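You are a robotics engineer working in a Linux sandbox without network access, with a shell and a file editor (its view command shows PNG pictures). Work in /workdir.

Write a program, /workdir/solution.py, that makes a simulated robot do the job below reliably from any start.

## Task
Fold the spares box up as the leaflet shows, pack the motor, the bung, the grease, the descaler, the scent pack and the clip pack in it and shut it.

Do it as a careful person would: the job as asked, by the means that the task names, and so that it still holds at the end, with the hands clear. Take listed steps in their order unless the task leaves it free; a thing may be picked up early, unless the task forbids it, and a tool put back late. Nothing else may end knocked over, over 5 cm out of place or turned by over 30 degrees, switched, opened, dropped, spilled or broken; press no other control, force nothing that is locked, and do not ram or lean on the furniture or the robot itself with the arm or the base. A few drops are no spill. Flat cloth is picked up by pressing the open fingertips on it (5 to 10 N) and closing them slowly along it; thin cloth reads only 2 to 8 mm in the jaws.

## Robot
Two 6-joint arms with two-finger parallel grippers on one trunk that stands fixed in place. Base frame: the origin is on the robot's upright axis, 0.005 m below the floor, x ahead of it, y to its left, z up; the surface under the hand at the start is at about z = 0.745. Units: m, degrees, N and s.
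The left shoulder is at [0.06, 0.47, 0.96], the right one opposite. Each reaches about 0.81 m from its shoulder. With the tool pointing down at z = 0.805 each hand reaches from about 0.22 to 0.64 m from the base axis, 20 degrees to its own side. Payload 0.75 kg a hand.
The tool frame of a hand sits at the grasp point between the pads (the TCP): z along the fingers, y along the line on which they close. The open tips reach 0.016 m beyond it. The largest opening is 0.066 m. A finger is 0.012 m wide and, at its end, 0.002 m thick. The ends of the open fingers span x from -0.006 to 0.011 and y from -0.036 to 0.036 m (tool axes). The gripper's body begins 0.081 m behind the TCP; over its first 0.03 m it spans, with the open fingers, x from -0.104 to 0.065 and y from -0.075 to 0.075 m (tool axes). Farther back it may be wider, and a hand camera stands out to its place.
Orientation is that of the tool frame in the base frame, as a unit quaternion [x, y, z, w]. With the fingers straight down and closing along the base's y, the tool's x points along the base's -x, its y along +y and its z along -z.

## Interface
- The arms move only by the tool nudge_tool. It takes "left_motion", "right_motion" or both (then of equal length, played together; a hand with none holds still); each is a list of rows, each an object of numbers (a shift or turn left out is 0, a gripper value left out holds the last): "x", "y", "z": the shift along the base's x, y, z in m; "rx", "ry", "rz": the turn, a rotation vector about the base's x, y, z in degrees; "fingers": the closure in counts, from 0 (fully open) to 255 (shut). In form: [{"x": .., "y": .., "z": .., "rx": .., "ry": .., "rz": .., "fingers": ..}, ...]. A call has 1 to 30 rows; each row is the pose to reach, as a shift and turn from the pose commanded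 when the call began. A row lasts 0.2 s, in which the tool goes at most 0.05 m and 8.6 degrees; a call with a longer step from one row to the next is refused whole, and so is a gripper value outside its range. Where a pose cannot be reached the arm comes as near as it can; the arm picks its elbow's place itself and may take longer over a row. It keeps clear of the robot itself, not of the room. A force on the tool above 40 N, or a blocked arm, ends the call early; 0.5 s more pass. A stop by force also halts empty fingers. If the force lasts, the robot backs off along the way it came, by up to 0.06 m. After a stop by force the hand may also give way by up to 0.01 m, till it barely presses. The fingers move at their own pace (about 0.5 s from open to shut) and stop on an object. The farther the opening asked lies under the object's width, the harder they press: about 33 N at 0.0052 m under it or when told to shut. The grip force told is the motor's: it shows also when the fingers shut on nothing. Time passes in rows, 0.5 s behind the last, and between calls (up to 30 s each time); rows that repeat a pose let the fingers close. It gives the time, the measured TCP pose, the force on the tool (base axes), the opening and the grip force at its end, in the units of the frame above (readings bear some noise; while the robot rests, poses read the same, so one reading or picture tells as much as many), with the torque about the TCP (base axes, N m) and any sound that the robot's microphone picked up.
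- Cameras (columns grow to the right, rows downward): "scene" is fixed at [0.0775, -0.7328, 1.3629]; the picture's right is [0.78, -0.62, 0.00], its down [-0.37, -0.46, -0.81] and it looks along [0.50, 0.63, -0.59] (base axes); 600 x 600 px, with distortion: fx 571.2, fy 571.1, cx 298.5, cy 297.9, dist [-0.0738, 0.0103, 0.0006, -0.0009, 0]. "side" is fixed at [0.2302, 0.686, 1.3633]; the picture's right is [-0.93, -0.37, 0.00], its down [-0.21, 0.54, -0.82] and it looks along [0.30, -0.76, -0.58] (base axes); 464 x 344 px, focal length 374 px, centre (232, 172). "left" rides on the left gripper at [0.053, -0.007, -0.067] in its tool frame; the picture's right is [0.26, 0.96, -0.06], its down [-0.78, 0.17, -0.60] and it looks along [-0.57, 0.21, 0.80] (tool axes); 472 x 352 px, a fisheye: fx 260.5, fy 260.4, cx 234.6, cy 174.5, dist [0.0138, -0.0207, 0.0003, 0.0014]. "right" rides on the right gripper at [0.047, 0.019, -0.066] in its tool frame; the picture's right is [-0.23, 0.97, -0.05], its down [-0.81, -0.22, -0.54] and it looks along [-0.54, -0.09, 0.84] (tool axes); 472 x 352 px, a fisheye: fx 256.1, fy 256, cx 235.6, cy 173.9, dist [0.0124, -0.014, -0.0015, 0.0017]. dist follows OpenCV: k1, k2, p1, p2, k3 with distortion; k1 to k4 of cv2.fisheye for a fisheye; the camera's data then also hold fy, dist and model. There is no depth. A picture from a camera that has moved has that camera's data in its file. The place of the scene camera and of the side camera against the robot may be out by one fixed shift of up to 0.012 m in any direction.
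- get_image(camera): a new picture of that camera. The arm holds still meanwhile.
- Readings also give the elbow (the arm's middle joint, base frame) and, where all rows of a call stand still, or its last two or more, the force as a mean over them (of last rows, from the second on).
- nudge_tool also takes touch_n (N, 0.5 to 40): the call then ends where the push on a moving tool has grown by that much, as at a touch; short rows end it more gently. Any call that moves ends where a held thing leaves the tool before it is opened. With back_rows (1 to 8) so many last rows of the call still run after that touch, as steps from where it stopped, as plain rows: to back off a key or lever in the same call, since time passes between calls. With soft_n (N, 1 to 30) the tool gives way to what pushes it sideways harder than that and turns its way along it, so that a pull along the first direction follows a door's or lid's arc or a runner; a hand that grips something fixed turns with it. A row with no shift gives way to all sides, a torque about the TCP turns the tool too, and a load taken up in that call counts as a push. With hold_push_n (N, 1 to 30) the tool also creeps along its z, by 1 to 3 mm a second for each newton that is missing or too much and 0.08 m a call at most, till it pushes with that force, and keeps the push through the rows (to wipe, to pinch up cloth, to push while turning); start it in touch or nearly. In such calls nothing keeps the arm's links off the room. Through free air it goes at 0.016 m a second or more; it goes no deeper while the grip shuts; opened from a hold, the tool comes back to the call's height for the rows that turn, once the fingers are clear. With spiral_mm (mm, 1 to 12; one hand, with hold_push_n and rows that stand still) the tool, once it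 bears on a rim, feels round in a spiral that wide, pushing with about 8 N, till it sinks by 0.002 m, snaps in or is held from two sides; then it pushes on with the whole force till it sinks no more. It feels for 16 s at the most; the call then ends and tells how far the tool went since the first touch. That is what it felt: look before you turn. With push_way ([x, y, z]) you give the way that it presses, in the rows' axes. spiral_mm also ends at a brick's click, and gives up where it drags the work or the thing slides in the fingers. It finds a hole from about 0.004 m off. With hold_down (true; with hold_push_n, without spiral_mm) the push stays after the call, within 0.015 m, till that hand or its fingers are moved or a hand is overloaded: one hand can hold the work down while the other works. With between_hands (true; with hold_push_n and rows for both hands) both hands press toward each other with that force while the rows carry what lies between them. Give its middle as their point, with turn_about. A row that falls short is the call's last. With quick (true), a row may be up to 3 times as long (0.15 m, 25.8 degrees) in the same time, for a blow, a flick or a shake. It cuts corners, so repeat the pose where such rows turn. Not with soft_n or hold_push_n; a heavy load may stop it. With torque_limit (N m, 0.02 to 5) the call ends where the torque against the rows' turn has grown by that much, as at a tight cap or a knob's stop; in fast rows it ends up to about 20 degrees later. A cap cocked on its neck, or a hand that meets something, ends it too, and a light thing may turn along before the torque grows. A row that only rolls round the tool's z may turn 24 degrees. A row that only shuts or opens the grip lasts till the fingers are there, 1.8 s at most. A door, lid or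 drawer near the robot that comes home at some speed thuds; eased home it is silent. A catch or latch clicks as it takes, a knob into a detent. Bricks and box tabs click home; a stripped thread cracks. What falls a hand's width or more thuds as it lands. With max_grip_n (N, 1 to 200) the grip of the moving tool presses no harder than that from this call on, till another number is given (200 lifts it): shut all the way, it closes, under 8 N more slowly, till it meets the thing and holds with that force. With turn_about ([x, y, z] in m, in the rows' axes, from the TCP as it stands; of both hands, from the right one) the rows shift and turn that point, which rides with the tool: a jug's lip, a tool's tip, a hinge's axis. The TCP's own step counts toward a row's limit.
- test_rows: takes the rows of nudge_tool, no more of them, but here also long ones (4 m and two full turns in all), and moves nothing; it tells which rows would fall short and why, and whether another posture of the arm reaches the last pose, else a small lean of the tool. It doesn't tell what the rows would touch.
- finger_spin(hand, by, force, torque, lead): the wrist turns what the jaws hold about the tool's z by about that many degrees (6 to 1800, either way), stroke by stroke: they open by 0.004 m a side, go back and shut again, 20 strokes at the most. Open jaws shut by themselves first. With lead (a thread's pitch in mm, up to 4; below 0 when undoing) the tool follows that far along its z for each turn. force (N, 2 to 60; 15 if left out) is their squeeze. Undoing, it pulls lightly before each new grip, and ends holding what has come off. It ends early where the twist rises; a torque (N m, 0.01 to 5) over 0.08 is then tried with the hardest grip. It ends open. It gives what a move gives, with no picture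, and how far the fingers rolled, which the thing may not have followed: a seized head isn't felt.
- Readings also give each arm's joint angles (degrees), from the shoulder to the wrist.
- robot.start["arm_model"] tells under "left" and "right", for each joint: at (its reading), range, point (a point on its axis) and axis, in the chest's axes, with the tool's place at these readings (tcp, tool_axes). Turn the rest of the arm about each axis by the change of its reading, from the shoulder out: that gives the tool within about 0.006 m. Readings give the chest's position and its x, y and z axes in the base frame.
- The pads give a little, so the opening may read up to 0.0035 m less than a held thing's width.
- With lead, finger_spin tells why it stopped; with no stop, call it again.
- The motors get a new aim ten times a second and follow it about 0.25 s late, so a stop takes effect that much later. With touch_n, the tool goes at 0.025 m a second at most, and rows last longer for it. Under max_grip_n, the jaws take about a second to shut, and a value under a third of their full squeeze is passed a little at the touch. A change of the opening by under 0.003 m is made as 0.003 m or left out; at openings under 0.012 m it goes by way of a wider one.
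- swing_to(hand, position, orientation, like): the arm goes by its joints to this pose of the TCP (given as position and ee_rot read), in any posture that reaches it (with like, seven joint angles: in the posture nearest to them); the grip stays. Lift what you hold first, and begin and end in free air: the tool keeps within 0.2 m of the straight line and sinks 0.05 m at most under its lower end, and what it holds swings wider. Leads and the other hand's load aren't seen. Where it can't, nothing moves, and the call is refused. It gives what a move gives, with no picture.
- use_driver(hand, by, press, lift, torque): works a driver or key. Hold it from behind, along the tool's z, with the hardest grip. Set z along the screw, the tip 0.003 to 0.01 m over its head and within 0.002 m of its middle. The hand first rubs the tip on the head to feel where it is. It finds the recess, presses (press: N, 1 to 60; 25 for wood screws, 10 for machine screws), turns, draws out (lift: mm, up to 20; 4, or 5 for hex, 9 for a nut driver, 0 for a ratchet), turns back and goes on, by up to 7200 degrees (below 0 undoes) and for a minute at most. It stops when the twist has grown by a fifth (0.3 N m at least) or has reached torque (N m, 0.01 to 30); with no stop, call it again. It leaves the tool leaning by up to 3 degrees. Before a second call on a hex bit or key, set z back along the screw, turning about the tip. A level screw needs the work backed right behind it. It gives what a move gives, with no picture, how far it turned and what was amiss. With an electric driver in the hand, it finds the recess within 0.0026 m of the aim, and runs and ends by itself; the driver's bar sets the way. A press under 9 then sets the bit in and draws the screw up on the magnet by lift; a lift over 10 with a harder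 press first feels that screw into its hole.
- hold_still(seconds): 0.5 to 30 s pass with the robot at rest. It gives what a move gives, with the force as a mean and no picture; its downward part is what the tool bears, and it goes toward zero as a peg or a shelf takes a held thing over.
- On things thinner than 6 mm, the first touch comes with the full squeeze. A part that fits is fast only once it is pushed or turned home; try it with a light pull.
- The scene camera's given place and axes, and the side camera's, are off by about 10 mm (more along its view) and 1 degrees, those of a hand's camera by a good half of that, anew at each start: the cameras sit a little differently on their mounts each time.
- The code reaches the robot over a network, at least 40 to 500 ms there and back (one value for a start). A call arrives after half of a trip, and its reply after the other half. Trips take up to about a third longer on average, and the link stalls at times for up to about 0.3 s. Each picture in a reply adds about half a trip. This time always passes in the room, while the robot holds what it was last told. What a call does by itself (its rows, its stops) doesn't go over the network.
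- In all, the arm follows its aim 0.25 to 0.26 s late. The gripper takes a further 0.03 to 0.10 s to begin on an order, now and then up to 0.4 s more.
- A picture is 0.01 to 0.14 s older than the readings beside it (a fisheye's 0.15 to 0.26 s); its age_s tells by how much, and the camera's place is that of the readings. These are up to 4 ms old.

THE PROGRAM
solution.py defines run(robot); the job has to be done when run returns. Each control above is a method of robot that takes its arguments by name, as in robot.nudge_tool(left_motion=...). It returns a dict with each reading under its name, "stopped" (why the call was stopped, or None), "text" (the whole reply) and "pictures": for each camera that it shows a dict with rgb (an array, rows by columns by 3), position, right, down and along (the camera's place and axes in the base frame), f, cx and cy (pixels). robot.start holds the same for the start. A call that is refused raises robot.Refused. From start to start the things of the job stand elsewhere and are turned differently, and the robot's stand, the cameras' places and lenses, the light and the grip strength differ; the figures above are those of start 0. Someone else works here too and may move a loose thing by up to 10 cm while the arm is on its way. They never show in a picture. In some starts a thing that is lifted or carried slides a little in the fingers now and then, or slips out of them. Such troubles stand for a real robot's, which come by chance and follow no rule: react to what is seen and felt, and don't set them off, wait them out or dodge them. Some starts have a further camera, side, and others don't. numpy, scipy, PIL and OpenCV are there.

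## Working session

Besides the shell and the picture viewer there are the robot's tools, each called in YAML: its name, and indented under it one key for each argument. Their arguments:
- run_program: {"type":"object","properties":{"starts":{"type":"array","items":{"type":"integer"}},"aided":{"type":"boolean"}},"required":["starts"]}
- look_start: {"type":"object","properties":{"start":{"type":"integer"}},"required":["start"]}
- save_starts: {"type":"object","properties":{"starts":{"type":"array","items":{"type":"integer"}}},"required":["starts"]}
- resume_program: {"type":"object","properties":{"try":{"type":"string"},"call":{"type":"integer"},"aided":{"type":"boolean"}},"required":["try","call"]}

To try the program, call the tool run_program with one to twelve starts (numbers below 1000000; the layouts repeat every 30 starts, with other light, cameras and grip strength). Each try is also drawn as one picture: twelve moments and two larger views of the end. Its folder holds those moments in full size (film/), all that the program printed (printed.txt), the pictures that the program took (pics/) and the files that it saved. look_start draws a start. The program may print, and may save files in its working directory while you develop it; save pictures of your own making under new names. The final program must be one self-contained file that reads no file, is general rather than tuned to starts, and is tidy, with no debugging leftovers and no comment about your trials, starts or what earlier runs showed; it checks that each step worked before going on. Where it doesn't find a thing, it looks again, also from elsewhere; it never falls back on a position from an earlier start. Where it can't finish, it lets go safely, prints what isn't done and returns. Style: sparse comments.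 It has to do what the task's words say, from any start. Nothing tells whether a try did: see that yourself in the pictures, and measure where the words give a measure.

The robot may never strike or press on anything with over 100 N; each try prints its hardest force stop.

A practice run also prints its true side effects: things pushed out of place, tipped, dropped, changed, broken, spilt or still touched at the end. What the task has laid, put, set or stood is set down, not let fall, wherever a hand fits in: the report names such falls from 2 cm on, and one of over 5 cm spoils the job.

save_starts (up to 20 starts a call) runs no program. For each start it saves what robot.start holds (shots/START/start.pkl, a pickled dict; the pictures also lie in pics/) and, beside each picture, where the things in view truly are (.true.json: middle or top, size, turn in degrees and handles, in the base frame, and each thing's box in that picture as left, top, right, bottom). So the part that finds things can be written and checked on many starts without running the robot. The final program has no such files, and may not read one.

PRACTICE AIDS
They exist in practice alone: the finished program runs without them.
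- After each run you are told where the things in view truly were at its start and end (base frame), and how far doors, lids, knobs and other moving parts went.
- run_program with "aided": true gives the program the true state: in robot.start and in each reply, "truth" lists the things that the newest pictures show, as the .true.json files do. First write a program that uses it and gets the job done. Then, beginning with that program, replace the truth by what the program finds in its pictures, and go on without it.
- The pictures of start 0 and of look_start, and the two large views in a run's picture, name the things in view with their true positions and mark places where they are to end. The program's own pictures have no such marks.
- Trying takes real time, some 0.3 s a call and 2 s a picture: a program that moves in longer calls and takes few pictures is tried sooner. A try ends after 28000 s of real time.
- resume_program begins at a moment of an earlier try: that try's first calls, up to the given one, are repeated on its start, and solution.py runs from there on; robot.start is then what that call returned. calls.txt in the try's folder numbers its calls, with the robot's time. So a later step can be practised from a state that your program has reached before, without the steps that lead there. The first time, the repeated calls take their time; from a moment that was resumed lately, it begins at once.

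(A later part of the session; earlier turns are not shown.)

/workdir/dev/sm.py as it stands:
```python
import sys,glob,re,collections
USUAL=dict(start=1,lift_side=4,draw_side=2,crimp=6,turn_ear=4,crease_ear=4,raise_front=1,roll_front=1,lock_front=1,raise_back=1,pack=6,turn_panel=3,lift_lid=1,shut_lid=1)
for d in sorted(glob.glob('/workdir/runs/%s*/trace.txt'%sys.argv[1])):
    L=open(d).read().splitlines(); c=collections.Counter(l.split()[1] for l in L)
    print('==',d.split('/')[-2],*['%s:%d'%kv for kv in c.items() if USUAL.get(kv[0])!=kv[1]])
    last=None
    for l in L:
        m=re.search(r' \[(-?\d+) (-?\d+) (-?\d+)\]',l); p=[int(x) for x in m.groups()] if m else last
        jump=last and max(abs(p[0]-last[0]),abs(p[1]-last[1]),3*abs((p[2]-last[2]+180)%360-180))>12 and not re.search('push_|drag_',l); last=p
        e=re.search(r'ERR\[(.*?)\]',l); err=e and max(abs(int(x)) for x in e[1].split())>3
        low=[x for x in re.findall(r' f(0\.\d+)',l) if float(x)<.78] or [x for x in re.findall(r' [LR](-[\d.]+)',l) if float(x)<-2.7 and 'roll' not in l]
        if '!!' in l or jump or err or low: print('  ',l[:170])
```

```bash
cd /workdir && python3 dev/sm.py 073 | cut -c1-220 | head -120
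```

```text
== 073_start64 set_aside:2 push_blank:2 drag_box:1 recover:1 pack:7
   #361 raise_front  L-0.5 f0.55 f0.52 f0.54 !! the box was not made out !! [402 0 -1] front=50 S-=88
   #394 roll_front  L-0.4 L-0.9 R-0.2 [394 14 2] front=90 rim=80 inner=98 S-=91 S+=89
== 073_start67 set_aside:2 push_blank:2
   #355 roll_front  R-1.0 L-0.2 [397 -17 177] front=88 rim=80 inner=100 S-=89
   #581 crimp W- 165 R-0.2 f0.77 [402 -15 177] back=1 W-=93
== 073_start69 set_aside:2 push_blank:5 crimp:7 pack:8 recover:2
   #425 roll_front  L-0.9 R-0.2 [399 17 4] front=87 rim=80 inner=102 S+=88
   #518 pack bung L-0.1 !! the bung is not where it was !! [402 11 4]
   #689 crimp W- 165 L-0.0 !! stopped in row 16 (left hand): the force on the tool passed its limit at 40 !! [407 12 5]
== 073_start72 set_aside:4 recover:1 push_blank:10
   #97 set_aside descaler R-0.0 !! the descaler is not where it was !! [379 39 50]
   #105 recover  f0.78 f0.75 f0.82 [379 39 50]
== 073_start81 set_aside:2 push_blank:1 crimp:7 drag_box:1 pack:7
   #364 roll_front  L-1.1 R-0.2 [400 16 3] front=90 rim=80 inner=103 FE-=89 S+=88 BE+=90
   #565 turn_panel W+ 125 L-0.9 f0.74 [399 11 2] back=34 lid=-3 BE+=93 W+=56
   #576 turn_panel W- 125 L-2.1 f0.71 [399 14 2] S-=91 W-=60
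   #586 turn_panel flap 135 L-0.2 f0.76 [403 13 3] back=16 flap=67
== 073_start87 set_aside:2 push_blank:1
   #351 roll_front  L-0.8 R-0.2 [396 13 2] front=90 rim=80 inner=108 S+=89
== 073_start89 set_aside:3 push_blank:2 drag_box:1 recover:13 roll_front:2 pack:8 search:1 shut_lid:11
   #259 crimp S+ 156 L-0.9 !! the left arm did not get to its place !! [400 -1 -1]
   #468 pack motor !! the motor is not where it was !! [400 9 3]
   #604 pack motor L-4.0 [399 9 3]
   #633 turn_panel W- 125 L-2.2 f0.77 [399 8 2] back=33 W-=52
   #687 shut_lid  L-0.3 f0.18 f0.44 f0.33 !! the box was not made out !! [401 4 2] back=88 lid=90 flap=89
   #721 recover  f0.33 f0.47 !! the box was not made out !! [401 4 2]
   #727 recover  f0.80 f0.78 [430 -117 13] front=94 back=85 lid=25 flap=74 S-=94 BE-=86 W-=87
   #734 shut_lid  L-0.9 f0.80 !! the box is not where it was !! [435 -142 14]
   #738 recover  f0.66 f0.79 [435 -143 13] front=91 inner=96 back=58 lid=48 flap=68 BE-=103 W-=101 FE+=86 BE+=104 W+=92
   #745 shut_lid  L-0.9 f0.48 f0.76 f0.73 [458 -203 15] front=88 back=34 lid=27 flap=116 S-=90 BE-=99 W-=48
   #779 shut_lid  !! there is no room for the hand !! [458 -203 15]
   #785 shut_lid  !! there is no room for the hand !! [457 -203 14]
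   #790 shut_lid  !! there is no room for the hand !! [458 -203 14]
   #795 shut_lid  !! there is no room for the hand !! [457 -203 14]
   #800 shut_lid  !! there is no room for the hand !! [458 -203 14]
   #805 shut_lid  !! there is no room for the hand !! [458 -203 14]
   #810 shut_lid  !! there is no room for the hand !! [458 -203 14]
   #815 shut_lid  !! there is no room for the hand !! [458 -203 14]
== 073_start96 set_aside:3 push_blank:3 shut_lid:2 recover:1 drag_box:1
   #381 roll_front  L-1.0 R-0.2 [399 14 3] front=88 rim=80 inner=99 S+=89 FE+=89
   #579 turn_panel W- 125 L-2.3 f0.76 [404 15 3] W-=52
   #589 turn_panel flap 135 L-0.2 f0.76 [405 15 3] back=17 flap=68
   #632 shut_lid  L-0.4 !! stopped in row 7 (left hand): the force on the tool passed its limit at 40  !! [408 9 3]
   #640 recover  [444 -16 1] back=35 lid=-14
```

```bash
cd /workdir && cat src/z_job.py src/n_lid.py
```

```text
MOST_TRIES = 14


class Job(Closer):
    """Takes, again and again, the first step that the cameras show to be undone."""

    def __init__(self, robot):
        super().__init__(robot)
        self.place = self.carried = None
        self.bends, self.tries = {}, Counter()

    def short(self, name, wanted):
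        """Whether a fold stays under the wanted angle; one that has often been worked on is let off a little."""
        worked = self.tries["crimp", name] + self.tries["crease_ear", name]
        return self.scene.angles[name] < wanted - 2 * np.clip(worked - 1, 0, 4)

    def overbend(self, name, first, wanted):
        """How far to bend a crease: further each time that it has sprung back short of the wanted angle."""
        more = np.clip((wanted - self.scene.angles[name]) / 0.55, 3, 10)
        return np.clip(self.bends.get(name, 0) + more, first, 172)

    def wall_steps(self):
        angles, sides = self.scene.angles, (-self.near, self.near)
        if max(angles["side", s] for s in sides) < 12:
            for thing in self.scene.things:
                if self.off_work(thing.pose[:3, 3]) < WORK_ROOM:
                    yield "making room", self.set_aside, thing
            if misplacement(self.scene.box, self.first_place) > (2 if self.aft.holds else 1):
                yield "placing the blank", self.push_blank
        for s in sides:
            if angles["side", s] < 14 or angles["side", s] < 42 and angles["front ear", s] > 30:
                yield "lifting the sides", self.lift_side, s
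        for s in sides[::-1]:
            if angles["side", s] < 42:
                yield "drawing the sides up", self.draw_side, ("side", s)
            if self.short(("side", s), 82 if s == self.near else 79) and ("front ear", s) not in self.bends:
                yield "creasing the sides", self.crimp, ("side", s), 156
        for ear in FRONT_EARS[::-self.near] + BACK_EARS[::-self.near]:
            if angles[ear] < 42:
                yield "turning the ears in", self.turn_ear, ear
            if self.short(ear, 75):
                yield "creasing the ears", self.crease_ear, ear, self.overbend(ear, 154 if ear in FRONT_EARS else 164, 88)
        if angles["front"] < 30:
            yield "raising the front wall", self.raise_front
        elif angles["front"] < 80 or angles["rim"] + angles["inner"] < 165:
            yield "rolling the front wall over", self.roll_front
        yield "locking the front wall", self.lock_front, 26

    def steps(self):
        scene, angles = self.scene, self.scene.angles
        if self.place is None:
            yield "finding the box", self.start
        if angles["back"] + angles["lid"] > 168:
            if angles["back"] + angles["lid"] < max(172, 178 - 2 * self.tries["press_lid",]):
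                yield "pressing the lid home", self.press_lid
            return
        if angles["side", self.near] > 70 and angles["lid"] < 20 and misplacement(scene.box, self.place) > (2.5 if self.aft.holds else 1.6):
            yield "drawing the box into place", self.drag_box
        if self.clicks < 2:
            yield from self.wall_steps()
        if angles["lid"] < 20:
            for ear in BACK_EARS[::-self.near]:
                if self.short(ear, 83) and self.bends.get(ear, 0) < 172:
                    yield "creasing the ears", self.crease_ear, ear, self.overbend(ear, 164, 88)
        if angles["back"] < 20 and min(angles[wing] for wing in WINGS) < 42:
            yield "raising the back wall", self.raise_back
        for thing in sorted(scene.things, key=lambda t: list(KINDS).index(t.name)):
            if not thing.packed:
                yield "packing the " + thing.name, self.pack, thing
        if len(scene.things) < len(KINDS):
            yield "finding the things", self.search
        for wing in WINGS[::-self.near]:
            if angles[wing] < 42:
                yield "turning the wings up", self.turn_panel, wing, 125
        if angles["flap"] < 55:
            yield "turning the flap up", self.turn_panel, "flap", 135
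        for wing in WINGS[::-self.near]:
            if self.short(wing, 88) and angles["lid"] < 20:
                yield "creasing the wings", self.crimp, wing, self.overbend(wing, 165, 93)
        if angles["back"] + 0.75 * angles["lid"] < 4:
            yield "lifting the lid", self.lift_lid
        yield "shutting the lid", self.shut_lid

    def start(self):
        self.survey([Picture(data) for data in self.robot.start["pictures"].values()])
        self.choose_place()

    def free_hands(self):
        if self.carried:
            self.end_carry()
        for arm in sorted(self.arms.values(), key=lambda arm: bool(arm.holds)):
            self.back_off(arm)

    def recover(self):
        """Take the hands off the work and see how the box is now."""
        self.free_hands()
        if self.place is not None:
            begun = min(self.scene.angles[ear] for ear in FRONT_EARS + BACK_EARS) > 60
            self.park(self.aft)
            self.inspect(self.fore, *(LID + BACK_EARS if self.clicks >= 2 else SIDES + BACK_EARS + (FRONT if begun else FRONT_EARS)),
                         doubtful=True)

    def attempt(self, action, *arguments):
        try:
            action(*arguments)
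        except (Trouble, ArithmeticError, ValueError, IndexError, cv2.error) as trouble:
            print("While %s: %s" % (self.doing, trouble))
            return False
        return True

    def work(self):
        while step := next(self.steps(), None):
            self.doing, action, *arguments = step
            task = action.__name__, *arguments[:1]
            self.tries[task] += 1
            if self.tries[task] > MOST_TRIES:
                return False
            if not self.attempt(action, *arguments) and not any(self.attempt(self.recover) for _ in range(3)):
                return False
        self.doing = "tucking the wings and the flap in"
        return min(self.scene.angles[name] for name in LID) > 60

    def stand_back(self):
        self.attempt(self.free_hands)
        for arm in self.arms.values():
            self.attempt(self.park, arm)


def run(robot):
    job = Job(robot)
    try:
        print("The box is folded, packed and shut." if job.work() else "Not done: %s, and what comes after it." % job.doing)
    finally:
        job.stand_back()
WINGS = [("wing", 1), ("wing", -1)]
LID_SPOT = np.array([0, -55, 53.5]) * MM
# back wall, lid (degrees), the finger's place along the lid (mm), the hand's elevation, which finger it is
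LOWERING_KEYS = [(10, 0, 172, 32, -1), (0.7, 0, 150, 32, -1), (0.7, 0, 138, 32, -1), (25, 0, 130, 30, -1),
                 (55, 5, 130, 25, -1), (90, 14, 130, 4, -1), (90, 14, 68, 4, -1), (90, 14, 64, 14, -1), (90, 14, 124, 25, 1),
                 (90, 16, 50, 42, 1), (90, 40, 50, 44, 1), (90, 66, 52, 0, 1), (90, 73, 53, 0, 1), (90, 81, 54, 0, 1)]


class Closer(Builder):
    """Bends the lid's wings and flap and shuts the lid."""

    def plan_turn(self, arm, name, spots, angle):
        """The jaws take a flap of the raised lid at a spot (radius, place along the crease) and turn it."""
        start, back = self.scene.angles[name], self.scene.angles["back"]
        grips, at = pairs(leaning(85), np.insert(np.array(spots, float) * MM, 1, 0, 1))
        best = None
        for short, sink in ((s, k) for s in (0, 10, 20, 30) for k in (0, 0.5, 0.9)):
            states = [{name: start + t * (angle - short - start), "back": back * (1 - sink * t * t)}
                      for t in (0, *np.linspace(0, 1, 7))]
            turns = np.array([self.scene.crease(name, s) @ frame(rot(EZ, s[name])) for s in states])
            paths = turns @ placed(grips, TIP, at)[:, None]
            paths[:, 0] = paths[:, 0] @ shift(-0.04 * EZ)
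            merit = -0.5 * grips[:, 2, 2] ** 2 - 3 * np.linalg.norm(at - at[0], axis=1) - short / 25 - sink / 10
            i, score = self.choose(arm, paths, merit, [0.036] * 2 + [3 * MM] * 6, states, [name], 0, self.beside(arm),
                                   best.score if best else -np.inf)
            if i is not None:
                best = Stroke(arm, paths[i], 0.036, score, name=name, states=states)
        return best

    def turn_panel(self, name, angle):
        arm, spots = self.aft, (0, 20, -20) if name == "flap" else [-name[1] * y for y in (250, 230, 205)]
        self.withdraw(self.fore)
        stroke = needed(self.plan_turn(arm, name, [(28, spot) for spot in spots], angle))
        angles = np.array([state[name] for state in stroke.states])
        self.approach(stroke)
        self.pinch(stroke)
        self.follow(arm, stroke.poses[2:], turn=5, rest=6)
        last = int(np.argmin(abs(angles - sprung_back(angles[-1] - 8))))
        self.scene.angles.update(stroke.states[last])
        self.follow(arm, stroke.poses[-2:last - 1:-1])
        self.fingers(arm, 0.02)
        arm.holds = None
        self.follow(arm, [shift(EZ * 0.03) @ stroke.poses[last] @ shift(-0.04 * EZ)])
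        self.inspect(arm, name, "back", "lid")

    def plan_raise(self, arm):
        """The jaws take a wing and lift the lid by it."""
        best = None
        for name, angle in ((wing, a) for a in (85, 75, 65, 55) for wing in WINGS):
            states = [{}] + [{"back": a} for a in np.linspace(self.scene.angles["back"], angle, 7)]
            grips, at = pairs(leaning(85), [np.array([28, 0, -name[1] * y]) * MM for y in (225, 205, 190)])
            turns = np.array([self.scene.crease(name, s) for s in states]) @ frame(rot(EZ, self.scene.angles[name]))
            paths = turns @ placed(grips, TIP, at)[:, None]
            paths[:, 0] = shift(0.035 * EZ) @ paths[:, 0]
            i, score = self.choose(arm, paths, (angle - 85) / 25 - 0.5 * grips[:, 2, 2] ** 2, [0.024] * 2 + [3 * MM] * 6,
                                   states, [name], 0, self.beside(arm), best.score if best else -np.inf)
            if i is not None:
                best = Stroke(arm, paths[i], 0.024, score, name=name)
        return best

    def lift_lid(self):
        """Bend the lid up once, so that it stays off the table and a finger can get under it."""
        arm = self.aft
        self.withdraw(self.fore)
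        stroke = needed(self.plan_raise(arm))
        self.approach(stroke)
        self.pinch(stroke)
        self.follow(arm, stroke.poses[2:], step=0.015, rest=15)
        self.follow(arm, stroke.poses[-2:1:-1], step=0.015)
        self.scene.angles["back"] = 10
        self.let_go(arm)
        self.inspect(arm, "lid", "back")

    def plan_lowering(self, arm):
        """The lower finger lifts the lid, the upper one takes over, and the lower one ends behind the back wall."""
        states = [{}] * 3 + [{"back": key[0], "lid": key[1]} for key in LOWERING_KEYS[3:]]
        H, frames = self.scene.crease("back"), []
        for raised, lid, radius, hand, finger in LOWERING_KEYS:
            tip = (rot(EZ, raised) @ [51, 0, 0] + rot(EZ, raised + lid) @ [radius, -2, 0]) * MM
            R = rot(EZ, hand or np.degrees(np.arcsin((2.5 * MM - tip[0]) / MAX_OPENING)))
            frames.append(H @ frame(R, tip - finger * R[:, 1] * MAX_OPENING / 2))
        return self.plan_jaws(arm, np.array(frames), [0], [MAX_OPENING] * len(frames), states, LID + ["table"], self.beside(arm))

    def plan_tuck(self, arm):
        """The shut fingertips push the lid's flap in behind the front wall."""
        rest = self.scene.angles["flap"]
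        keys = [(66, rest, 22), (66, rest, 2), (66, (rest + 108) / 2, 2), (66, 108, 2), (72, 108, 2), (78, 106, 2)]
        states = [{"back": 90, "lid": lid, "flap": flap} for lid, flap, _ in keys]
        places = [apply(self.scene.crease("flap", s), rot(EZ, flap) @ [24, -off, 0] * MM) for s, (_, flap, off) in zip(states, keys)]
        frames = frame(self.scene.crease("back")[:3, :3] @ rot(EZ, 142), np.array(places))
        return self.plan_jaws(arm, frames, [0], [0] * len(keys), states, LID + FRONT, self.beside(arm))

    def plan_lid_press(self, arm):
        frames = frame(self.scene.crease("back")[:3, :3] @ rot(EZ, 100), apply(self.scene.box, [LID_SPOT + 0.045 * EZ, LID_SPOT]))
        return self.plan_jaws(arm, frames, [0], [0, 0], None, LID, None)

    def press_lid(self):
        stroke = self.single_handed(self.plan_lid_press)
        self.follow(stroke.arm, stroke.poses[1:], -EZ, step=0.005)
        self.reach(stroke.arm, stroke.poses[1], -EZ, 9)
        self.follow(stroke.arm, stroke.poses[:1])
        self.inspect(stroke.arm, *LID)

    def shut_lid(self):
        fore, aft, ahead = self.fore, self.aft, self.scene.box[:3, 1]
        self.withdraw(fore)
        low = needed(self.plan_lowering(aft))
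        self.approach(low)
        tuck = needed(self.plan_tuck(fore))
        backstop = placed(tuck.poses[0, :3, :3], tuck.tip, apply(self.scene.box, [0, -0.086, 0.035]))
        self.travel(fore, shift(-ahead * 0.03) @ backstop, 0, near=tuck.route[0])
        self.follow(fore, [backstop])
        self.follow(aft, low.poses[1:6], step=0.012)
        self.follow(aft, low.poses[6:10], step=0.008)
        self.follow(aft, low.poses[10:12], -2 * EZ - ahead, step=0.005)
        self.reach(aft, low.poses[11], -EZ, 6)
        self.follow(fore, [shift(-ahead * 0.035) @ backstop, shift(-ahead * 0.02) @ tuck.poses[0]], rest=0)
        self.follow(fore, tuck.poses[:4], np.outer([0, 0, 1.5, 1.5], ahead), step=0.005)
        self.reach(fore, tuck.poses[3], ahead, 7)
        self.together({aft: (low.poses[11:], -5 * EZ - 2.5 * ahead), fore: (tuck.poses[3:], fore.push)}, 5)
        self.reach(aft, low.poses[-1], -EZ, 12)
        home = placed(tuck.poses[0, :3, :3], TIP, apply(self.scene.box, LID_SPOT))
        self.follow(fore, [shift(EZ * 0.01 - ahead * 0.03) @ tuck.poses[-1]])
        self.follow(fore, [shift(EZ * 0.045 - ahead * 0.05) @ home, shift(EZ * 0.045) @ home], rest=0)
        self.follow(fore, [home], -3 * EZ, step=0.005)
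        self.reach(fore, home, -EZ, 9)
        self.follow(aft, [aft.tool() @ shift(-0.07 * EZ)])
        self.follow(fore, [shift(EZ * 0.015) @ home, shift(EZ * 0.06 - ahead * 0.05) @ home])
        self.scene.angles.update(back=88, lid=90, flap=89)
        self.park(aft)
        self.inspect(fore, *LID)
```

View /workdir/runs/073_start89/film.png

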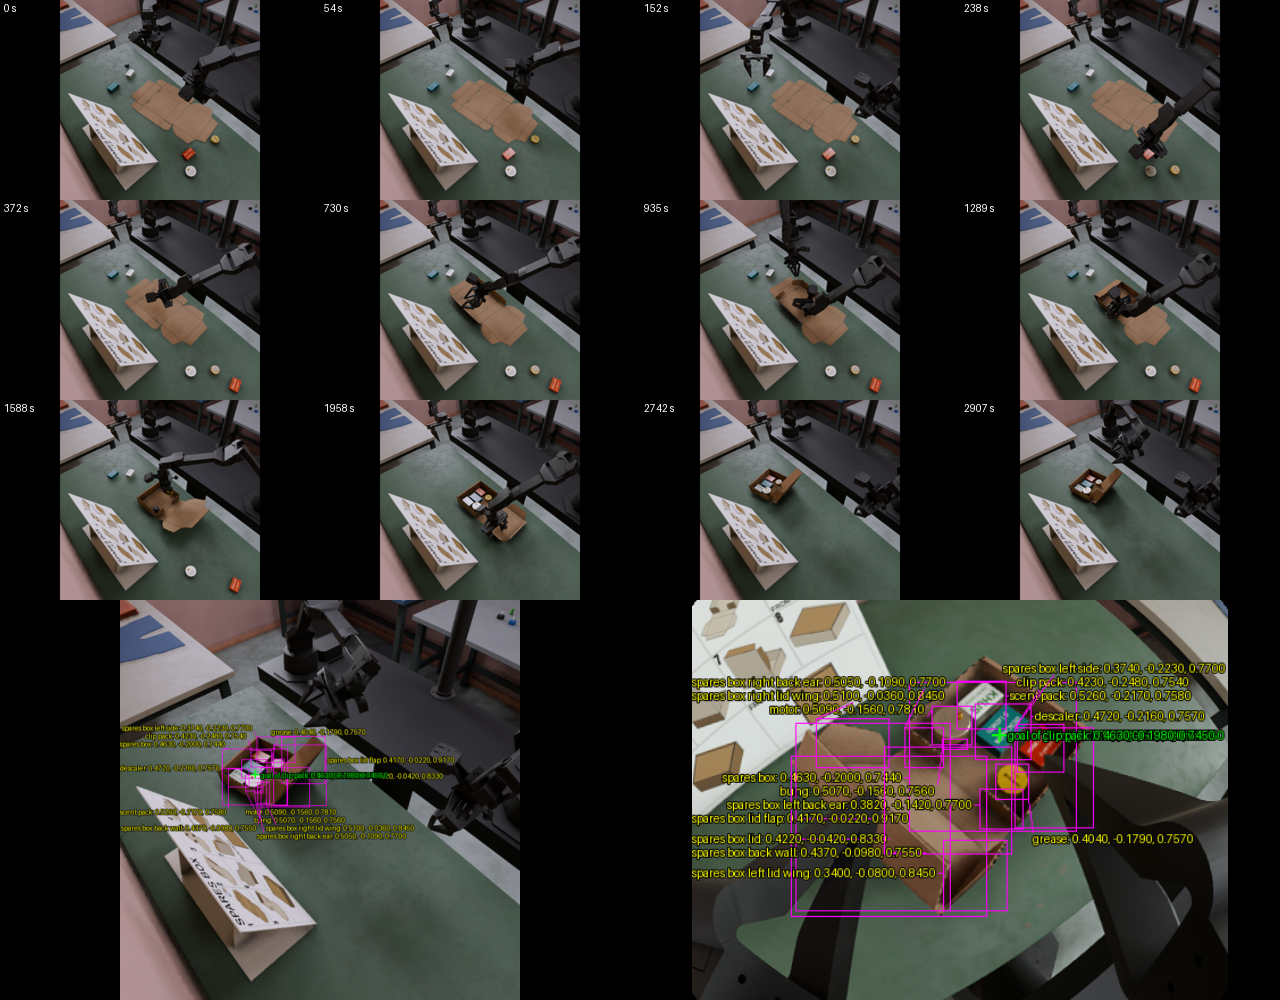

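```bash
cd /workdir && sed -n '/#440/,$p' runs/073_start89/trace.txt | cut -c1-250 | head -70; grep -c "" runs/073_start89/trace.txt; tail -60 runs/073_start89/trace.txt | cut -c1-260 | head -45
```

```text
69
#189 lift_side -1 R-0.5 [412 -3 3] S-=24 FE-=5
#201 draw_side S- R-0.0 [413 -3 3] S-=57
#209 crimp S- 156 L-0.5 [415 -2 3] S-=80 FE-=-1 S+=24
#223 crimp S- 156 L-0.6 [422 -0 3] S-=84 BE-=-3
#233 drag_box  L-0.0 [400 1 -0] S+=27
#243 draw_side S+ L-0.8 R-0.6 [400 -1 -1] S+=60
#259 crimp S+ 156 L-0.9 !! the left arm did not get to its place !! [400 -1 -1]
#266 recover  [399 -1 -1]
#273 crimp S+ 156 L-0.9 [396 1 -0] S+=77
#283 turn_ear FE+ L-0.8 R-0.1 [396 1 -0] S+=75 FE+=54
#294 crease_ear FE+ 154 R-0.5 [397 1 -1] S+=71 FE+=89
#304 turn_ear FE- R-0.1 [395 2 -0] FE-=52
#310 crease_ear FE- 154 R-0.3 [396 1 -0] S-=79 FE-=88
#318 turn_ear BE+ R-0.9 L-0.1 [397 2 -0] S+=74 BE+=57
#332 crease_ear BE+ 164 L-0.7 [397 1 -0] S+=70 BE+=92
#342 turn_ear BE- L-0.1 [395 1 -0] S-=82 BE-=55
#348 crease_ear BE- 164 L-0.3 [396 1 -0] S-=79 BE-=92
#357 raise_front  L-0.5 [395 4 -1] front=41 S-=89
#377 roll_front  L-2.4 R-0.2 [400 11 3] front=52 rim=52 inner=63 S-=85 S+=87
#409 roll_front  L-0.7 R-0.2 [400 12 3] front=88 rim=80 inner=104 S-=90
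#435 lock_front 26 R-0.3 [398 12 3] rim=90 inner=90
#446 raise_back  R-0.0 [400 9 3] back=33 S+=90
#468 pack motor !! the motor is not where it was !! [400 9 3]
#476 recover  [399 9 3] W-=-5
#482 pack bung R-0.2 [399 9 3]
#501 pack grease L-0.4 [399 9 3]
#521 pack descaler R-0.0 [399 9 3]
#537 pack scent pack R-2.0 [399 9 3]
#553 pack clip pack L-2.7 [399 9 3]
#573 search  [399 9 3]
#588 pack motor L-0.0 [399 9 3]
#604 pack motor L-4.0 [399 9 3]
#622 turn_panel W+ 125 L-0.9 f0.79 [399 6 2] back=36 lid=-4 W-=-2 W+=58
#633 turn_panel W- 125 L-2.2 f0.77 [399 8 2] back=33 W-=52
#644 turn_panel flap 135 L-0.2 f0.84 [400 8 2] back=16 lid=-1 flap=68 BE-=95 BE+=95
#655 crimp W+ 165 L-0.2 [399 7 2] back=2 W+=94
#665 crimp W- 165 L-0.0 [401 4 2] back=-0 W-=92
#675 lift_lid  L-1.2 [401 4 2] back=11
#687 shut_lid  L-0.3 f0.18 f0.44 f0.33 !! the box was not made out !! [401 4 2] back=88 lid=90 flap=89
#721 recover  f0.33 f0.47 !! the box was not made out !! [401 4 2]
#727 recover  f0.80 f0.78 [430 -117 13] front=94 back=85 lid=25 flap=74 S-=94 BE-=86 W-=87
#734 shut_lid  L-0.9 f0.80 !! the box is not where it was !! [435 -142 14]
#738 recover  f0.66 f0.79 [435 -143 13] front=91 inner=96 back=58 lid=48 flap=68 BE-=103 W-=101 FE+=86 BE+=104 W+=92
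#745 shut_lid  L-0.9 f0.48 f0.76 f0.73 [458 -203 15] front=88 back=34 lid=27 flap=116 S-=90 BE-=99 W-=48
#779 shut_lid  !! there is no room for the hand !! [458 -203 15]
```

```bash
cd /workdir && cat src/k_pack.py src/i_track.py
```

```text
CELLS = {"motor": (0, 42), "bung": (54, 36), "grease": (-51, 36),
         "descaler": (3, -18), "scent pack": (51, -36), "clip pack": (-48, -39)}
PACKING_FLOOR = Grid((-0.078, -0.066), (0.079, 0.071), 3 * MM)
PAD = np.array([3, 0, 9]) * MM
GENTLE_GRIP = 10
WORK_ROOM = 0.075


def off_blank(box, points):
    """How far points lie from the flat blank, seen from above."""
    points = apply(inv(box), points) * [1, 1, 0]
    return np.min([block_distance(points, *slab) for slab in SLABS.values()], 0)


class Packer(Folder):
    """Picks the loose things up and sets them down."""

    def off_work(self, points):
        """How far points lie from the blank's working places and from the hand's way in under the front ears."""
        ways = apply(self.first_place, [(-0.115, -0.225, 0), (0.115, -0.225, 0)])
        return np.min([off_blank(self.place, points), off_blank(self.first_place, points),
                       *(np.linalg.norm(points - way, axis=-1) for way in ways)], 0)

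    def grips(self, arm, thing, rough):
        """Tool poses in the thing's frame with which the arm can take it, and their merits."""
        yaws = np.arange(0, 360, 15)
        if not thing.rounded:
            yaws = np.add.outer([0, 180], [0, -12, 12, -24, 24] if rough else [0]).ravel()
            yaws = np.r_[yaws, [90, 270] * bool(thing.size[0] < (0.057 if rough else 0.05))]
        R = pointing(*np.transpose([(yaw, tilt, roll) for yaw in yaws for tilt in range(0, 66, 8) for roll in (0, 180)]))
        R = np.concatenate([R @ turned(0, np.radians(lean)) for lean in [0, -8, 8] + [-16, 16, -24, 24] * rough])
        grips = placed(R, PAD, EZ * max(thing.size[2] - 9 * MM, (17 if thing.name == "bung" else 11) * MM))
        grips = grips[posture_margin(*arm.solve(thing.pose @ grips)) > 0]
        askew = 0 if thing.rounded else np.minimum(2, 3 * abs(grips[:, 0, 1]))
        return grips, -0.5 * (1 + grips[:, 2, 2]) - 4 * abs(grips[:, 2, 1]) - askew

    def plan_carry(self, arm, thing, places, merits, packs):
        """A grip on the thing and the best of the places to set it down."""
        grips, quality = self.grips(arm, thing, rough=not packs)
        g, k = np.indices((len(grips), len(places))).reshape(2, -1)
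        wide, ajar = MAX_OPENING, thing.size[1] + 3 * MM
        take, leave = thing.pose @ grips[g], np.array(places)[k] @ grips[g]
        paths = np.stack([take @ shift(-0.045 * EZ), take, leave, shift(0.06 * EZ) @ leave], 1)
        merit = np.array(merits)[k] + quality[g]
        self.scene.things.remove(thing)
        i, score = self.choose(arm, paths, merit, [wide, wide, ajar, ajar], None, ("table", "bottom"), 0, self.beside(arm))
        self.scene.things.append(thing)
        return i is not None and Stroke(arm, paths[i], wide, score, thing=thing, grip=grips[g[i]], packs=packs)

    def free_places(self, thing):
        """A few places in the box for a thing, near its own cell or else on a low pack, and their merits."""
        scene, floor = self.scene, PACKING_FLOOR.xy.reshape(-1, 2)
        places = flat(*np.tile(floor, (2, 1)).T, HALF_CARD * MM, np.repeat([90, 0], len(floor)))
        rim = footprint(thing.size, thing.rounded)
        rim = apply(places, np.insert(np.linspace(rim, np.roll(rim, 1, 0), 2 if thing.rounded else 5).reshape(-1, 2), 2, 5 * MM, 1))
        room = scene.gaps(apply(scene.box, rim), np.zeros(1), only=[t for t in scene.things if t.packed]).min(1)
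        merits = 60 * np.minimum(room - 0.012, 0) - 40 * np.linalg.norm(places[:, :2, 3] - np.multiply(CELLS[thing.name], MM), axis=1)
        merits -= places[:, 0, 0] + 100 * ((room < 4 * MM) | ((rim[..., :2] < floor[0]) | (rim[..., :2] > floor[-1])).any((1, 2)))
        options = [(t.pose @ shift(t.size[2] * EZ), -4) for t in scene.things
                   if t.packed and not t.rounded and t.pose[2, 3] + t.size[2] + thing.size[2] < scene.table + 0.048]
        while merits.max() > -50 and len(options) < 6:
            best = places[merits.argmax()]
            options.append((scene.box @ best, merits.max()))
            merits[apart(places, best)[0] < 0.002 + 0.003 * len(options)] = -100
        return options

    def plan_packing(self, arm, thing):
        options = [(place @ flat(0, 0, 0, yaw), merit) for place, merit in self.free_places(thing)
                   for yaw in range(0, 360, 15 if thing.rounded else 180)]
        return options and self.plan_carry(arm, thing, *zip(*options), packs=True)

    def plan_staging(self, arm, thing):
        """Bring a thing to a free place in easy reach."""
        spots = np.array([(x, SIDE[arm.hand] * y, self.scene.table) for x in np.arange(0.3, 0.62, 0.015)
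                          for y in np.arange(0.22, 0.62, 0.015)])
        room = np.min([self.scene.gaps(spots + EZ * 0.01, np.zeros(1), ignored=("table", thing)),
                       self.off_work(spots) - 0.02, TABLE_GRID.read(self.scene.inland, spots) + 0.02], 0)
        merits = 20 * np.minimum(room, 0.08) - 3 * abs(np.linalg.norm((spots - arm.shoulder)[:, :2], axis=1) - 0.43)
        spot = spots[np.argmax(merits - np.linalg.norm(spots - thing.pose[:3, 3], axis=1))]
        turns = np.arange(0, 360, 15)
        return self.plan_carry(arm, thing, flat(*spot, bearing(arm, spot) + turns), -abs(np.sin(np.radians(turns))), packs=False)

    def carry(self, stroke):
        arm, thing = stroke.arm, stroke.thing
        before, take, leave, above = stroke.poses
        self.begin(stroke, exact=True)
        thing.doubted = not thing.doubted and not self.still_there(arm, thing)
        if thing.doubted:
            raise Trouble("the %s is not where it was" % thing.name)
        self.follow(arm, [take])
        self.fingers(arm, 0, max_grip_n=GENTLE_GRIP)
        if arm.opening < 0.014:
            self.follow(arm, [take, before], opening=MAX_OPENING)
            raise Trouble("the jaws missed the " + thing.name)
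        self.scene.things.remove(thing)
        arm.load = thing.balls()
        arm.load[:, :3] = apply(inv(stroke.grip), arm.load[:, :3])
        self.carried = stroke
        self.follow(arm, [shift(0.03 * EZ) @ take], step=0.015)
        self.travel(arm, above if stroke.packs else shift(0.03 * EZ) @ leave, exact=True, near=stroke.route[-1])
        self.set_down(leave)
        thing.packed = stroke.packs

    def set_down(self, pose):
        arm, thing = self.carried.arm, self.carried.thing
        self.follow(arm, [shift(0.01 * EZ) @ pose, shift(0.004 * EZ) @ pose, pose], step=0.014)
        if arm.opening < 0.012:
            raise Trouble("the %s has left the jaws" % thing.name)
        self.fingers(arm, min(MAX_OPENING, arm.opening + 7 * MM), max_grip_n=GENTLE_GRIP)
        arm.load, thing.pose, self.carried = NO_LOAD, pose @ inv(self.carried.grip), None
        self.scene.things.append(thing)
        self.follow(arm, [shift(0.06 * EZ) @ pose], step=0.015)
        self.fingers(arm, arm.asked, max_grip_n=200)

    def end_carry(self):
        """Put the carried thing back, or note where it left the jaws."""
        stroke, arm = self.carried, self.carried.arm
        self.wait(1)
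        if arm.opening > 0.012:
            self.travel(arm, shift(0.03 * EZ) @ stroke.poses[1], near=stroke.route[1])
            return self.set_down(stroke.poses[1])
        stroke.thing.pose = flat(*arm.tool()[:2, 3], self.scene.table, 0)
        self.scene.things.append(stroke.thing)
        arm.load, self.carried = NO_LOAD, None
        self.fingers(arm, 0.03, max_grip_n=200)

    def examine(self, thing):
        """The arm on the thing's side, after a close look at the thing."""
        arm = self.arms["left" if thing.pose[1, 3] > 0 else "right"]
        self.let_go(arm)
        self.withdraw(self.other(arm))
        if not self.check_thing(arm, thing):
            self.scene.things.remove(thing)
            raise Trouble("the %s is not where it was" % thing.name)
        return arm

    def set_aside(self, thing):
        self.carry(needed(self.plan_staging(self.examine(thing), thing)))
        thing.staged = True

    def pack(self, thing):
        arm = self.examine(thing)
        stroke = self.plan_packing(arm, thing)
        inside = (abs(apply(inv(self.scene.box), thing.pose[:3, 3])[:2]) < [0.075, 0.062]).all()
        if inside and (not stroke or self.tries["pack", thing] > 3):
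            thing.packed = True
            return
        if not inside and (not stroke or stroke.score < -2.6 and not thing.staged):
            stroke, thing.staged = self.plan_staging(arm, thing) or stroke, True
        self.carry(needed(stroke))
FOLDS = [name for name in PANELS if name not in ("bottom", "rim")]
WIDE_SEARCH = 0.11


def _faces():
    """The planes that bound each panel as a convex slab, and the panel of each."""
    planes = []
    for k, (_, _, _, outline) in enumerate(PANELS.values()):
        hull = cv2.convexHull(np.float32(outline))[:, 0]
        normals = unit(np.roll(hull, -1, 0) - hull)[:, ::-1] * [1, -1]
        planes += [(*n, 0, -n @ p, k) for n, p in zip(normals, hull)] + [(0, 0, s, -HALF_CARD * MM, k) for s in (-1, 1)]
    return np.array(planes)[:, :4], np.array(planes)[:, 4].astype(int)


def _lines(step=7 * MM):
    """Points along the panels' edges on both faces: place, direction, panel, and whether the edge is a cut."""
    lines = []
    for k, (_, _, _, outline) in enumerate(PANELS.values()):
        for a, b in zip(outline, np.roll(outline, -1, 0)):
            count, way = round(np.linalg.norm(b - a) / step), unit(b - a)
            for p in np.linspace(a, b, 2 * count + 1)[1::2]:
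                out = way[::-1] * [MM, -MM]
                cut = not any(within(other[3], p + 0.3 * out) for other in PANELS.values())
                lines += [((*p - (not cut) * HALF_CARD * out, HALF_CARD * MM), (*way, 0), k, cut),
                          ((*p, -HALF_CARD * MM), (*way, 0), k, cut)]
    return map(np.array, zip(*lines))


FACE_PLANES, FACE_PANELS = _faces()
LINE_POINTS, LINE_WAYS, LINE_PANELS, LINE_CUT = _lines()


def line_points(frames, chosen=slice(None), along=0):
    T = frames[LINE_PANELS[chosen]]
    return np.einsum("nij,nj->ni", T[:, :3, :3], LINE_POINTS[chosen] + along * LINE_WAYS[chosen]) + T[:, :3, 3]


def first_hit(frames, eye, points):
    """At what share of the way from the eye to each point the card is met."""
    planes = np.einsum("ni,nij->nj", FACE_PLANES, inv(frames)[FACE_PANELS])
    slopes = np.float32(planes[:, :3]) @ np.float32(points - eye).T + np.float32(1e-12)
    shares, starts = np.float32(-planes @ np.append(eye, 1))[:, None] / slopes, np.unique(FACE_PANELS, return_index=True)[1][1:]
    entry = np.array([part.max(0) for part in np.split(np.where(slopes < 0, shares, 0), starts)])
    leave = np.array([part.min(0) for part in np.split(np.where(slopes > 0, shares, 99), starts)])
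    return np.where(entry < leave, entry, np.inf).min(0)


class Sight:
    """What one picture shows of the card."""

    def __init__(self, picture, scene):
        self.picture, self.eye, arm = picture, picture.pose[:3, 3], picture.arm
        card = np.clip((picture.tint[..., 0] - arm.table[0]) / (arm.card[0] - arm.table[0]), 0, 1.1)
        rays = picture.rays(np.dstack(np.indices(card.shape)[::-1])) @ picture.pose[:3, :3].T
        clear = (picture.clear > 0) & ~behind_stand(self.eye, rays)
        for thing in scene.things:
            if apply(inv(picture.pose), thing.pose[:3, 3])[2] > 0.05 and not thing.packed:
                clear &= ~grown(thing_mask(picture, thing), 4)
        self.layers = np.dstack([card, np.log(blur(picture.rgb.mean(2), 0.6) + 15), clear]).astype(np.float32)
        ground = self.eye + rays * (self.eye[2] - scene.table) / np.maximum(-rays[..., 2:], 0.01)
        bare = (TABLE_GRID.read(scene.inland, ground) > 0) & (scene.gaps(ground, np.zeros(1), only=scene.blocks) > 0)
        exposed = (picture.rgb.max(2) < 252) & (blur(picture.rgb.max(2), 2) > 14)
        self.votes = (np.clip((card - 0.65) / 0.25, -1, np.where(bare, 1, 0.3)) * clear * exposed).astype(np.float32)

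    def edges(self, frames):
        """The line points that the card does not hide, a way across each, and 1 where that leads off the box."""
        points = line_points(frames)
        chosen = np.flatnonzero(first_hit(frames, self.eye, points) > 0.996)
        points = points[chosen]
        across = unit(np.cross(line_points(frames, chosen, MM) - points, points - self.eye))
        beside = points + across * np.array([0.8, 4, -0.8, -4])[:, None, None] * MM
        free = np.isinf(first_hit(frames, self.eye, beside.reshape(-1, 3))).reshape(2, 2, -1).all(1)
        return chosen, across * np.where(free[1], -1, 1)[:, None], free.any(0)

    def match(self, frames, span):
        """Look for the box's edges within so many pixels of where they should be."""
        chosen, across, outer = self.edges(frames)
        points = line_points(frames, chosen)
        uv, normals = image_normals(self.picture, points, across, line_points(frames, chosen, 1) - points, None)
        offsets, along = np.arange(-span - 2.0, span + 3), np.arange(-3, 4, 2)[:, None, None] * normals[:, ::-1] * [1, -1]
        profiles = np.mean([sample(self.layers, (uv + side)[:, None] + normals[:, None] * offsets[:, None]) for side in along], 0)
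        steps = profiles[:, :-2] - profiles[:, 2:]
        contrast = abs(steps[..., 1]) / 0.1
        contrast = np.where(outer[:, None], np.maximum(steps[..., 0] / 0.25 + 0.4 * np.tanh(contrast / 2), 0), contrast)
        nearness = np.exp(-0.5 * (offsets[1:-1] / span) ** 2)
        moved, height = peaks(contrast * nearness, contrast > 0.15, offsets[1:-1])
        shown = profiles[..., 2].min(1) > 0.99
        return [v[shown] for v in (chosen, uv + normals * moved[:, None], normals, np.tanh(height), outer)]

    def rate(self, box, angles):
        frames = posed(box, angles)
        chosen, _, _, strength, outer = self.match(frames, 2)
        return (strength - 0.35) @ np.where(LINE_CUT[chosen] | outer, 1, 0.4) + self.votes[box_mask(self.picture, frames)].sum() / 40

    def rate_places(self, box, angles, places, width):
        """How well the card fills the box's outline, and no more, at each of the places."""
        frames = posed(box, angles)
        chosen, across, outer = self.edges(frames)
        points, across = line_points(frames, chosen)[outer][::2], across[outer][::2] * width
        points = apply(inv(box), np.vstack([points - across, points + across]))
        votes = sample(self.votes, self.picture.pixels(np.float32(apply(inv(self.picture.pose) @ places, points))))
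        inner, outer = np.split(votes, 2, 1)
        return (inner - outer - abs(inner + outer) / 2).sum(1)


def moved_box(box, x, y, degrees):
    return box @ shift(MASS_CENTRE) @ flat(x, y, 0, degrees) @ shift(-MASS_CENTRE)


def find_place(sights, box, angles, span):
    """The box's place within about that distance, from coarse to fine."""
    moves = np.indices((13, 13, 13)).reshape(3, -1).T / 6 - 1
    while span > 0.01:
        places = moved_box(box, *(moves * [span, span, 450 * span]).T)
        scores = sum(sight.rate_places(box, angles, places, max(span / 6, 3 * MM)) for sight in sights)
        box, span = places[np.argmax(scores - 4 * (moves ** 2).sum(1))], span / 3
    return box


def surprise(angles, expected):
    return sum(3 * np.log1p(((angles[name] - expected[name]) / 10) ** 2) for name in FOLDS)


def find_folds(sights, box, guess, expected, names):
    angles = dict(guess)
    for name in filter(FOLDS.count, names * min(len(names), 2)):
        def rated(angle):
            trial = {**angles, name: angle}
            return sum(s.rate(box, trial) for s in sights) - surprise(trial, expected)

        angle = max([angles[name], *range(-20 * (angles[PANELS[name][0]] > 45), 112, 5)], key=rated)
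        angles[name] = max(angle + np.arange(-3, 4, 1.5), key=rated)
    return angles


def fit_box(sights, box, angles, names):
    """Fit place and folds to the edges; gives them, and how much of the outline was found."""
    spread = np.r_[4 * MM, 4 * MM, 2, [10 if name in names else 3 * bool(angles[name]) for name in FOLDS],
                   [0.003] * 3 * len(sights)]

    def state(x):
        x = x * spread
        return moved_box(box, *x[:3]), {**angles, **{name: angles[name] + a for name, a in zip(FOLDS, x[3:])}}

    def frames(x):
        shape, turns = posed(*state(x)), (x * spread)[3 + len(FOLDS):].reshape(-1, 3)
        return [shift(s.eye) @ twist([0, 0, 0, *turn]) @ shift(-s.eye) @ shape for s, turn in zip(sights, turns)]

    def misses(x):
        return np.concatenate([((s.picture.project(line_points(F, chosen)) - uv) * normals).sum(1)
                               for s, F, (chosen, uv, normals, _, _) in zip(sights, frames(x), matches)])

    x, units = np.zeros(len(spread)), np.eye(len(spread))
    for span in (6, 4, 3, 3, 2):
        matches = [s.match(F, span) for s, F in zip(sights, frames(x))]
        chosen, _, _, strength, outer = map(np.concatenate, zip(*matches))
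        now, step = misses(x), 0 * x
        slopes = np.array([(misses(x + 0.01 * e) - now) / 0.01 for e in units]).T
        for _ in range(4):
            weights = strength * np.where(outer, 0.3, 0.1) / (1 + ((now + slopes @ step) / (span / 2.5)) ** 2)
            step = -np.linalg.solve(slopes.T * weights @ slopes + units, slopes.T * weights @ now + x)
        x = x + step
    return *state(x), (strength[outer] > 0.5).sum() / (outer.sum() + 5)


def read_box(sights, box, expected, names, span):
    """The best fit, whether the box has moved or not, and whether the named folds have stayed or sprung back."""
    fits = []
    for share in (1, 0.65, 0.3, 0) if names else (1,):
        guess = {**expected, **{name: share * expected[name] for name in names}}
        for place in [box] * (share > 0.5) + [find_place(sights, box, guess, span)]:
            fit = fit_box(sights, place, find_folds(sights, place, guess, expected, names), names)
            fits.append((sum(s.rate(*fit[:2]) for s in sights) - surprise(fit[1], expected), fit))
    return max(fits, key=lambda f: f[0])[1]


class Tracker(Finder):
    """Follows the box's place and folds in the hand cameras."""

    def view_box(self, arm, names, taken):
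        """A sight of the whole box that runs along the named panels and is unlike those already taken."""
        scene, named = self.scene, [k for k, name in enumerate(PANELS) if name in names or not names]
        frames = posed(scene.box, scene.angles)
        points = line_points(frames)
        wanted = [part[np.linspace(0, len(part) - 1, 40, dtype=int)] for part in (points[LINE_CUT], points[np.isin(LINE_PANELS, named)])]
        target = 0.6 * wanted[1].mean(0) + 0.4 * scene.box[:3, 3]

        def merit(ways):
            slant = bool(names) * ((ways @ frames[named, :3, 2].T) ** 2).mean(1)
            return -5 * ways[:, 2] - 4 * slant - sum(20 * np.maximum(ways @ unit(target - s.eye), 0.85) for s in taken)

        return Sight(self.develop(self.view(arm, target, 0.24 + 0.02 * len(taken), merit, np.vstack(wanted))), scene)

    def inspect(self, arm, *names, doubtful=False):
        """Note the box's place and the named folds; a poor fit or an unexpected fold calls for further looks."""
        scene, sights = self.scene, []
        for enough in (0.88, 0.8, 0.65):
            sights.append(self.view_box(arm, names, sights))
            box, angles, found = read_box(sights, scene.box, scene.angles, names, WIDE_SEARCH if doubtful else 0.04)
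            doubtful |= found <= enough or any(abs(angles[name] - scene.angles[name]) > 18 for name in names)
            if found > enough and len(sights) > doubtful:
                scene.box = box
                return scene.angles.update(angles)
        raise Trouble("the box was not made out")

    def confirm(self, arm):
        scene = self.scene
        box, _, found = read_box([Sight(self.develop(self.look(arm)), scene)], scene.box, scene.angles, (), WIDE_SEARCH)
        if found > 0.7 and apart(box, scene.box)[0] > 0.01:
            scene.box = box
            raise Trouble("the box is not where it was")
```

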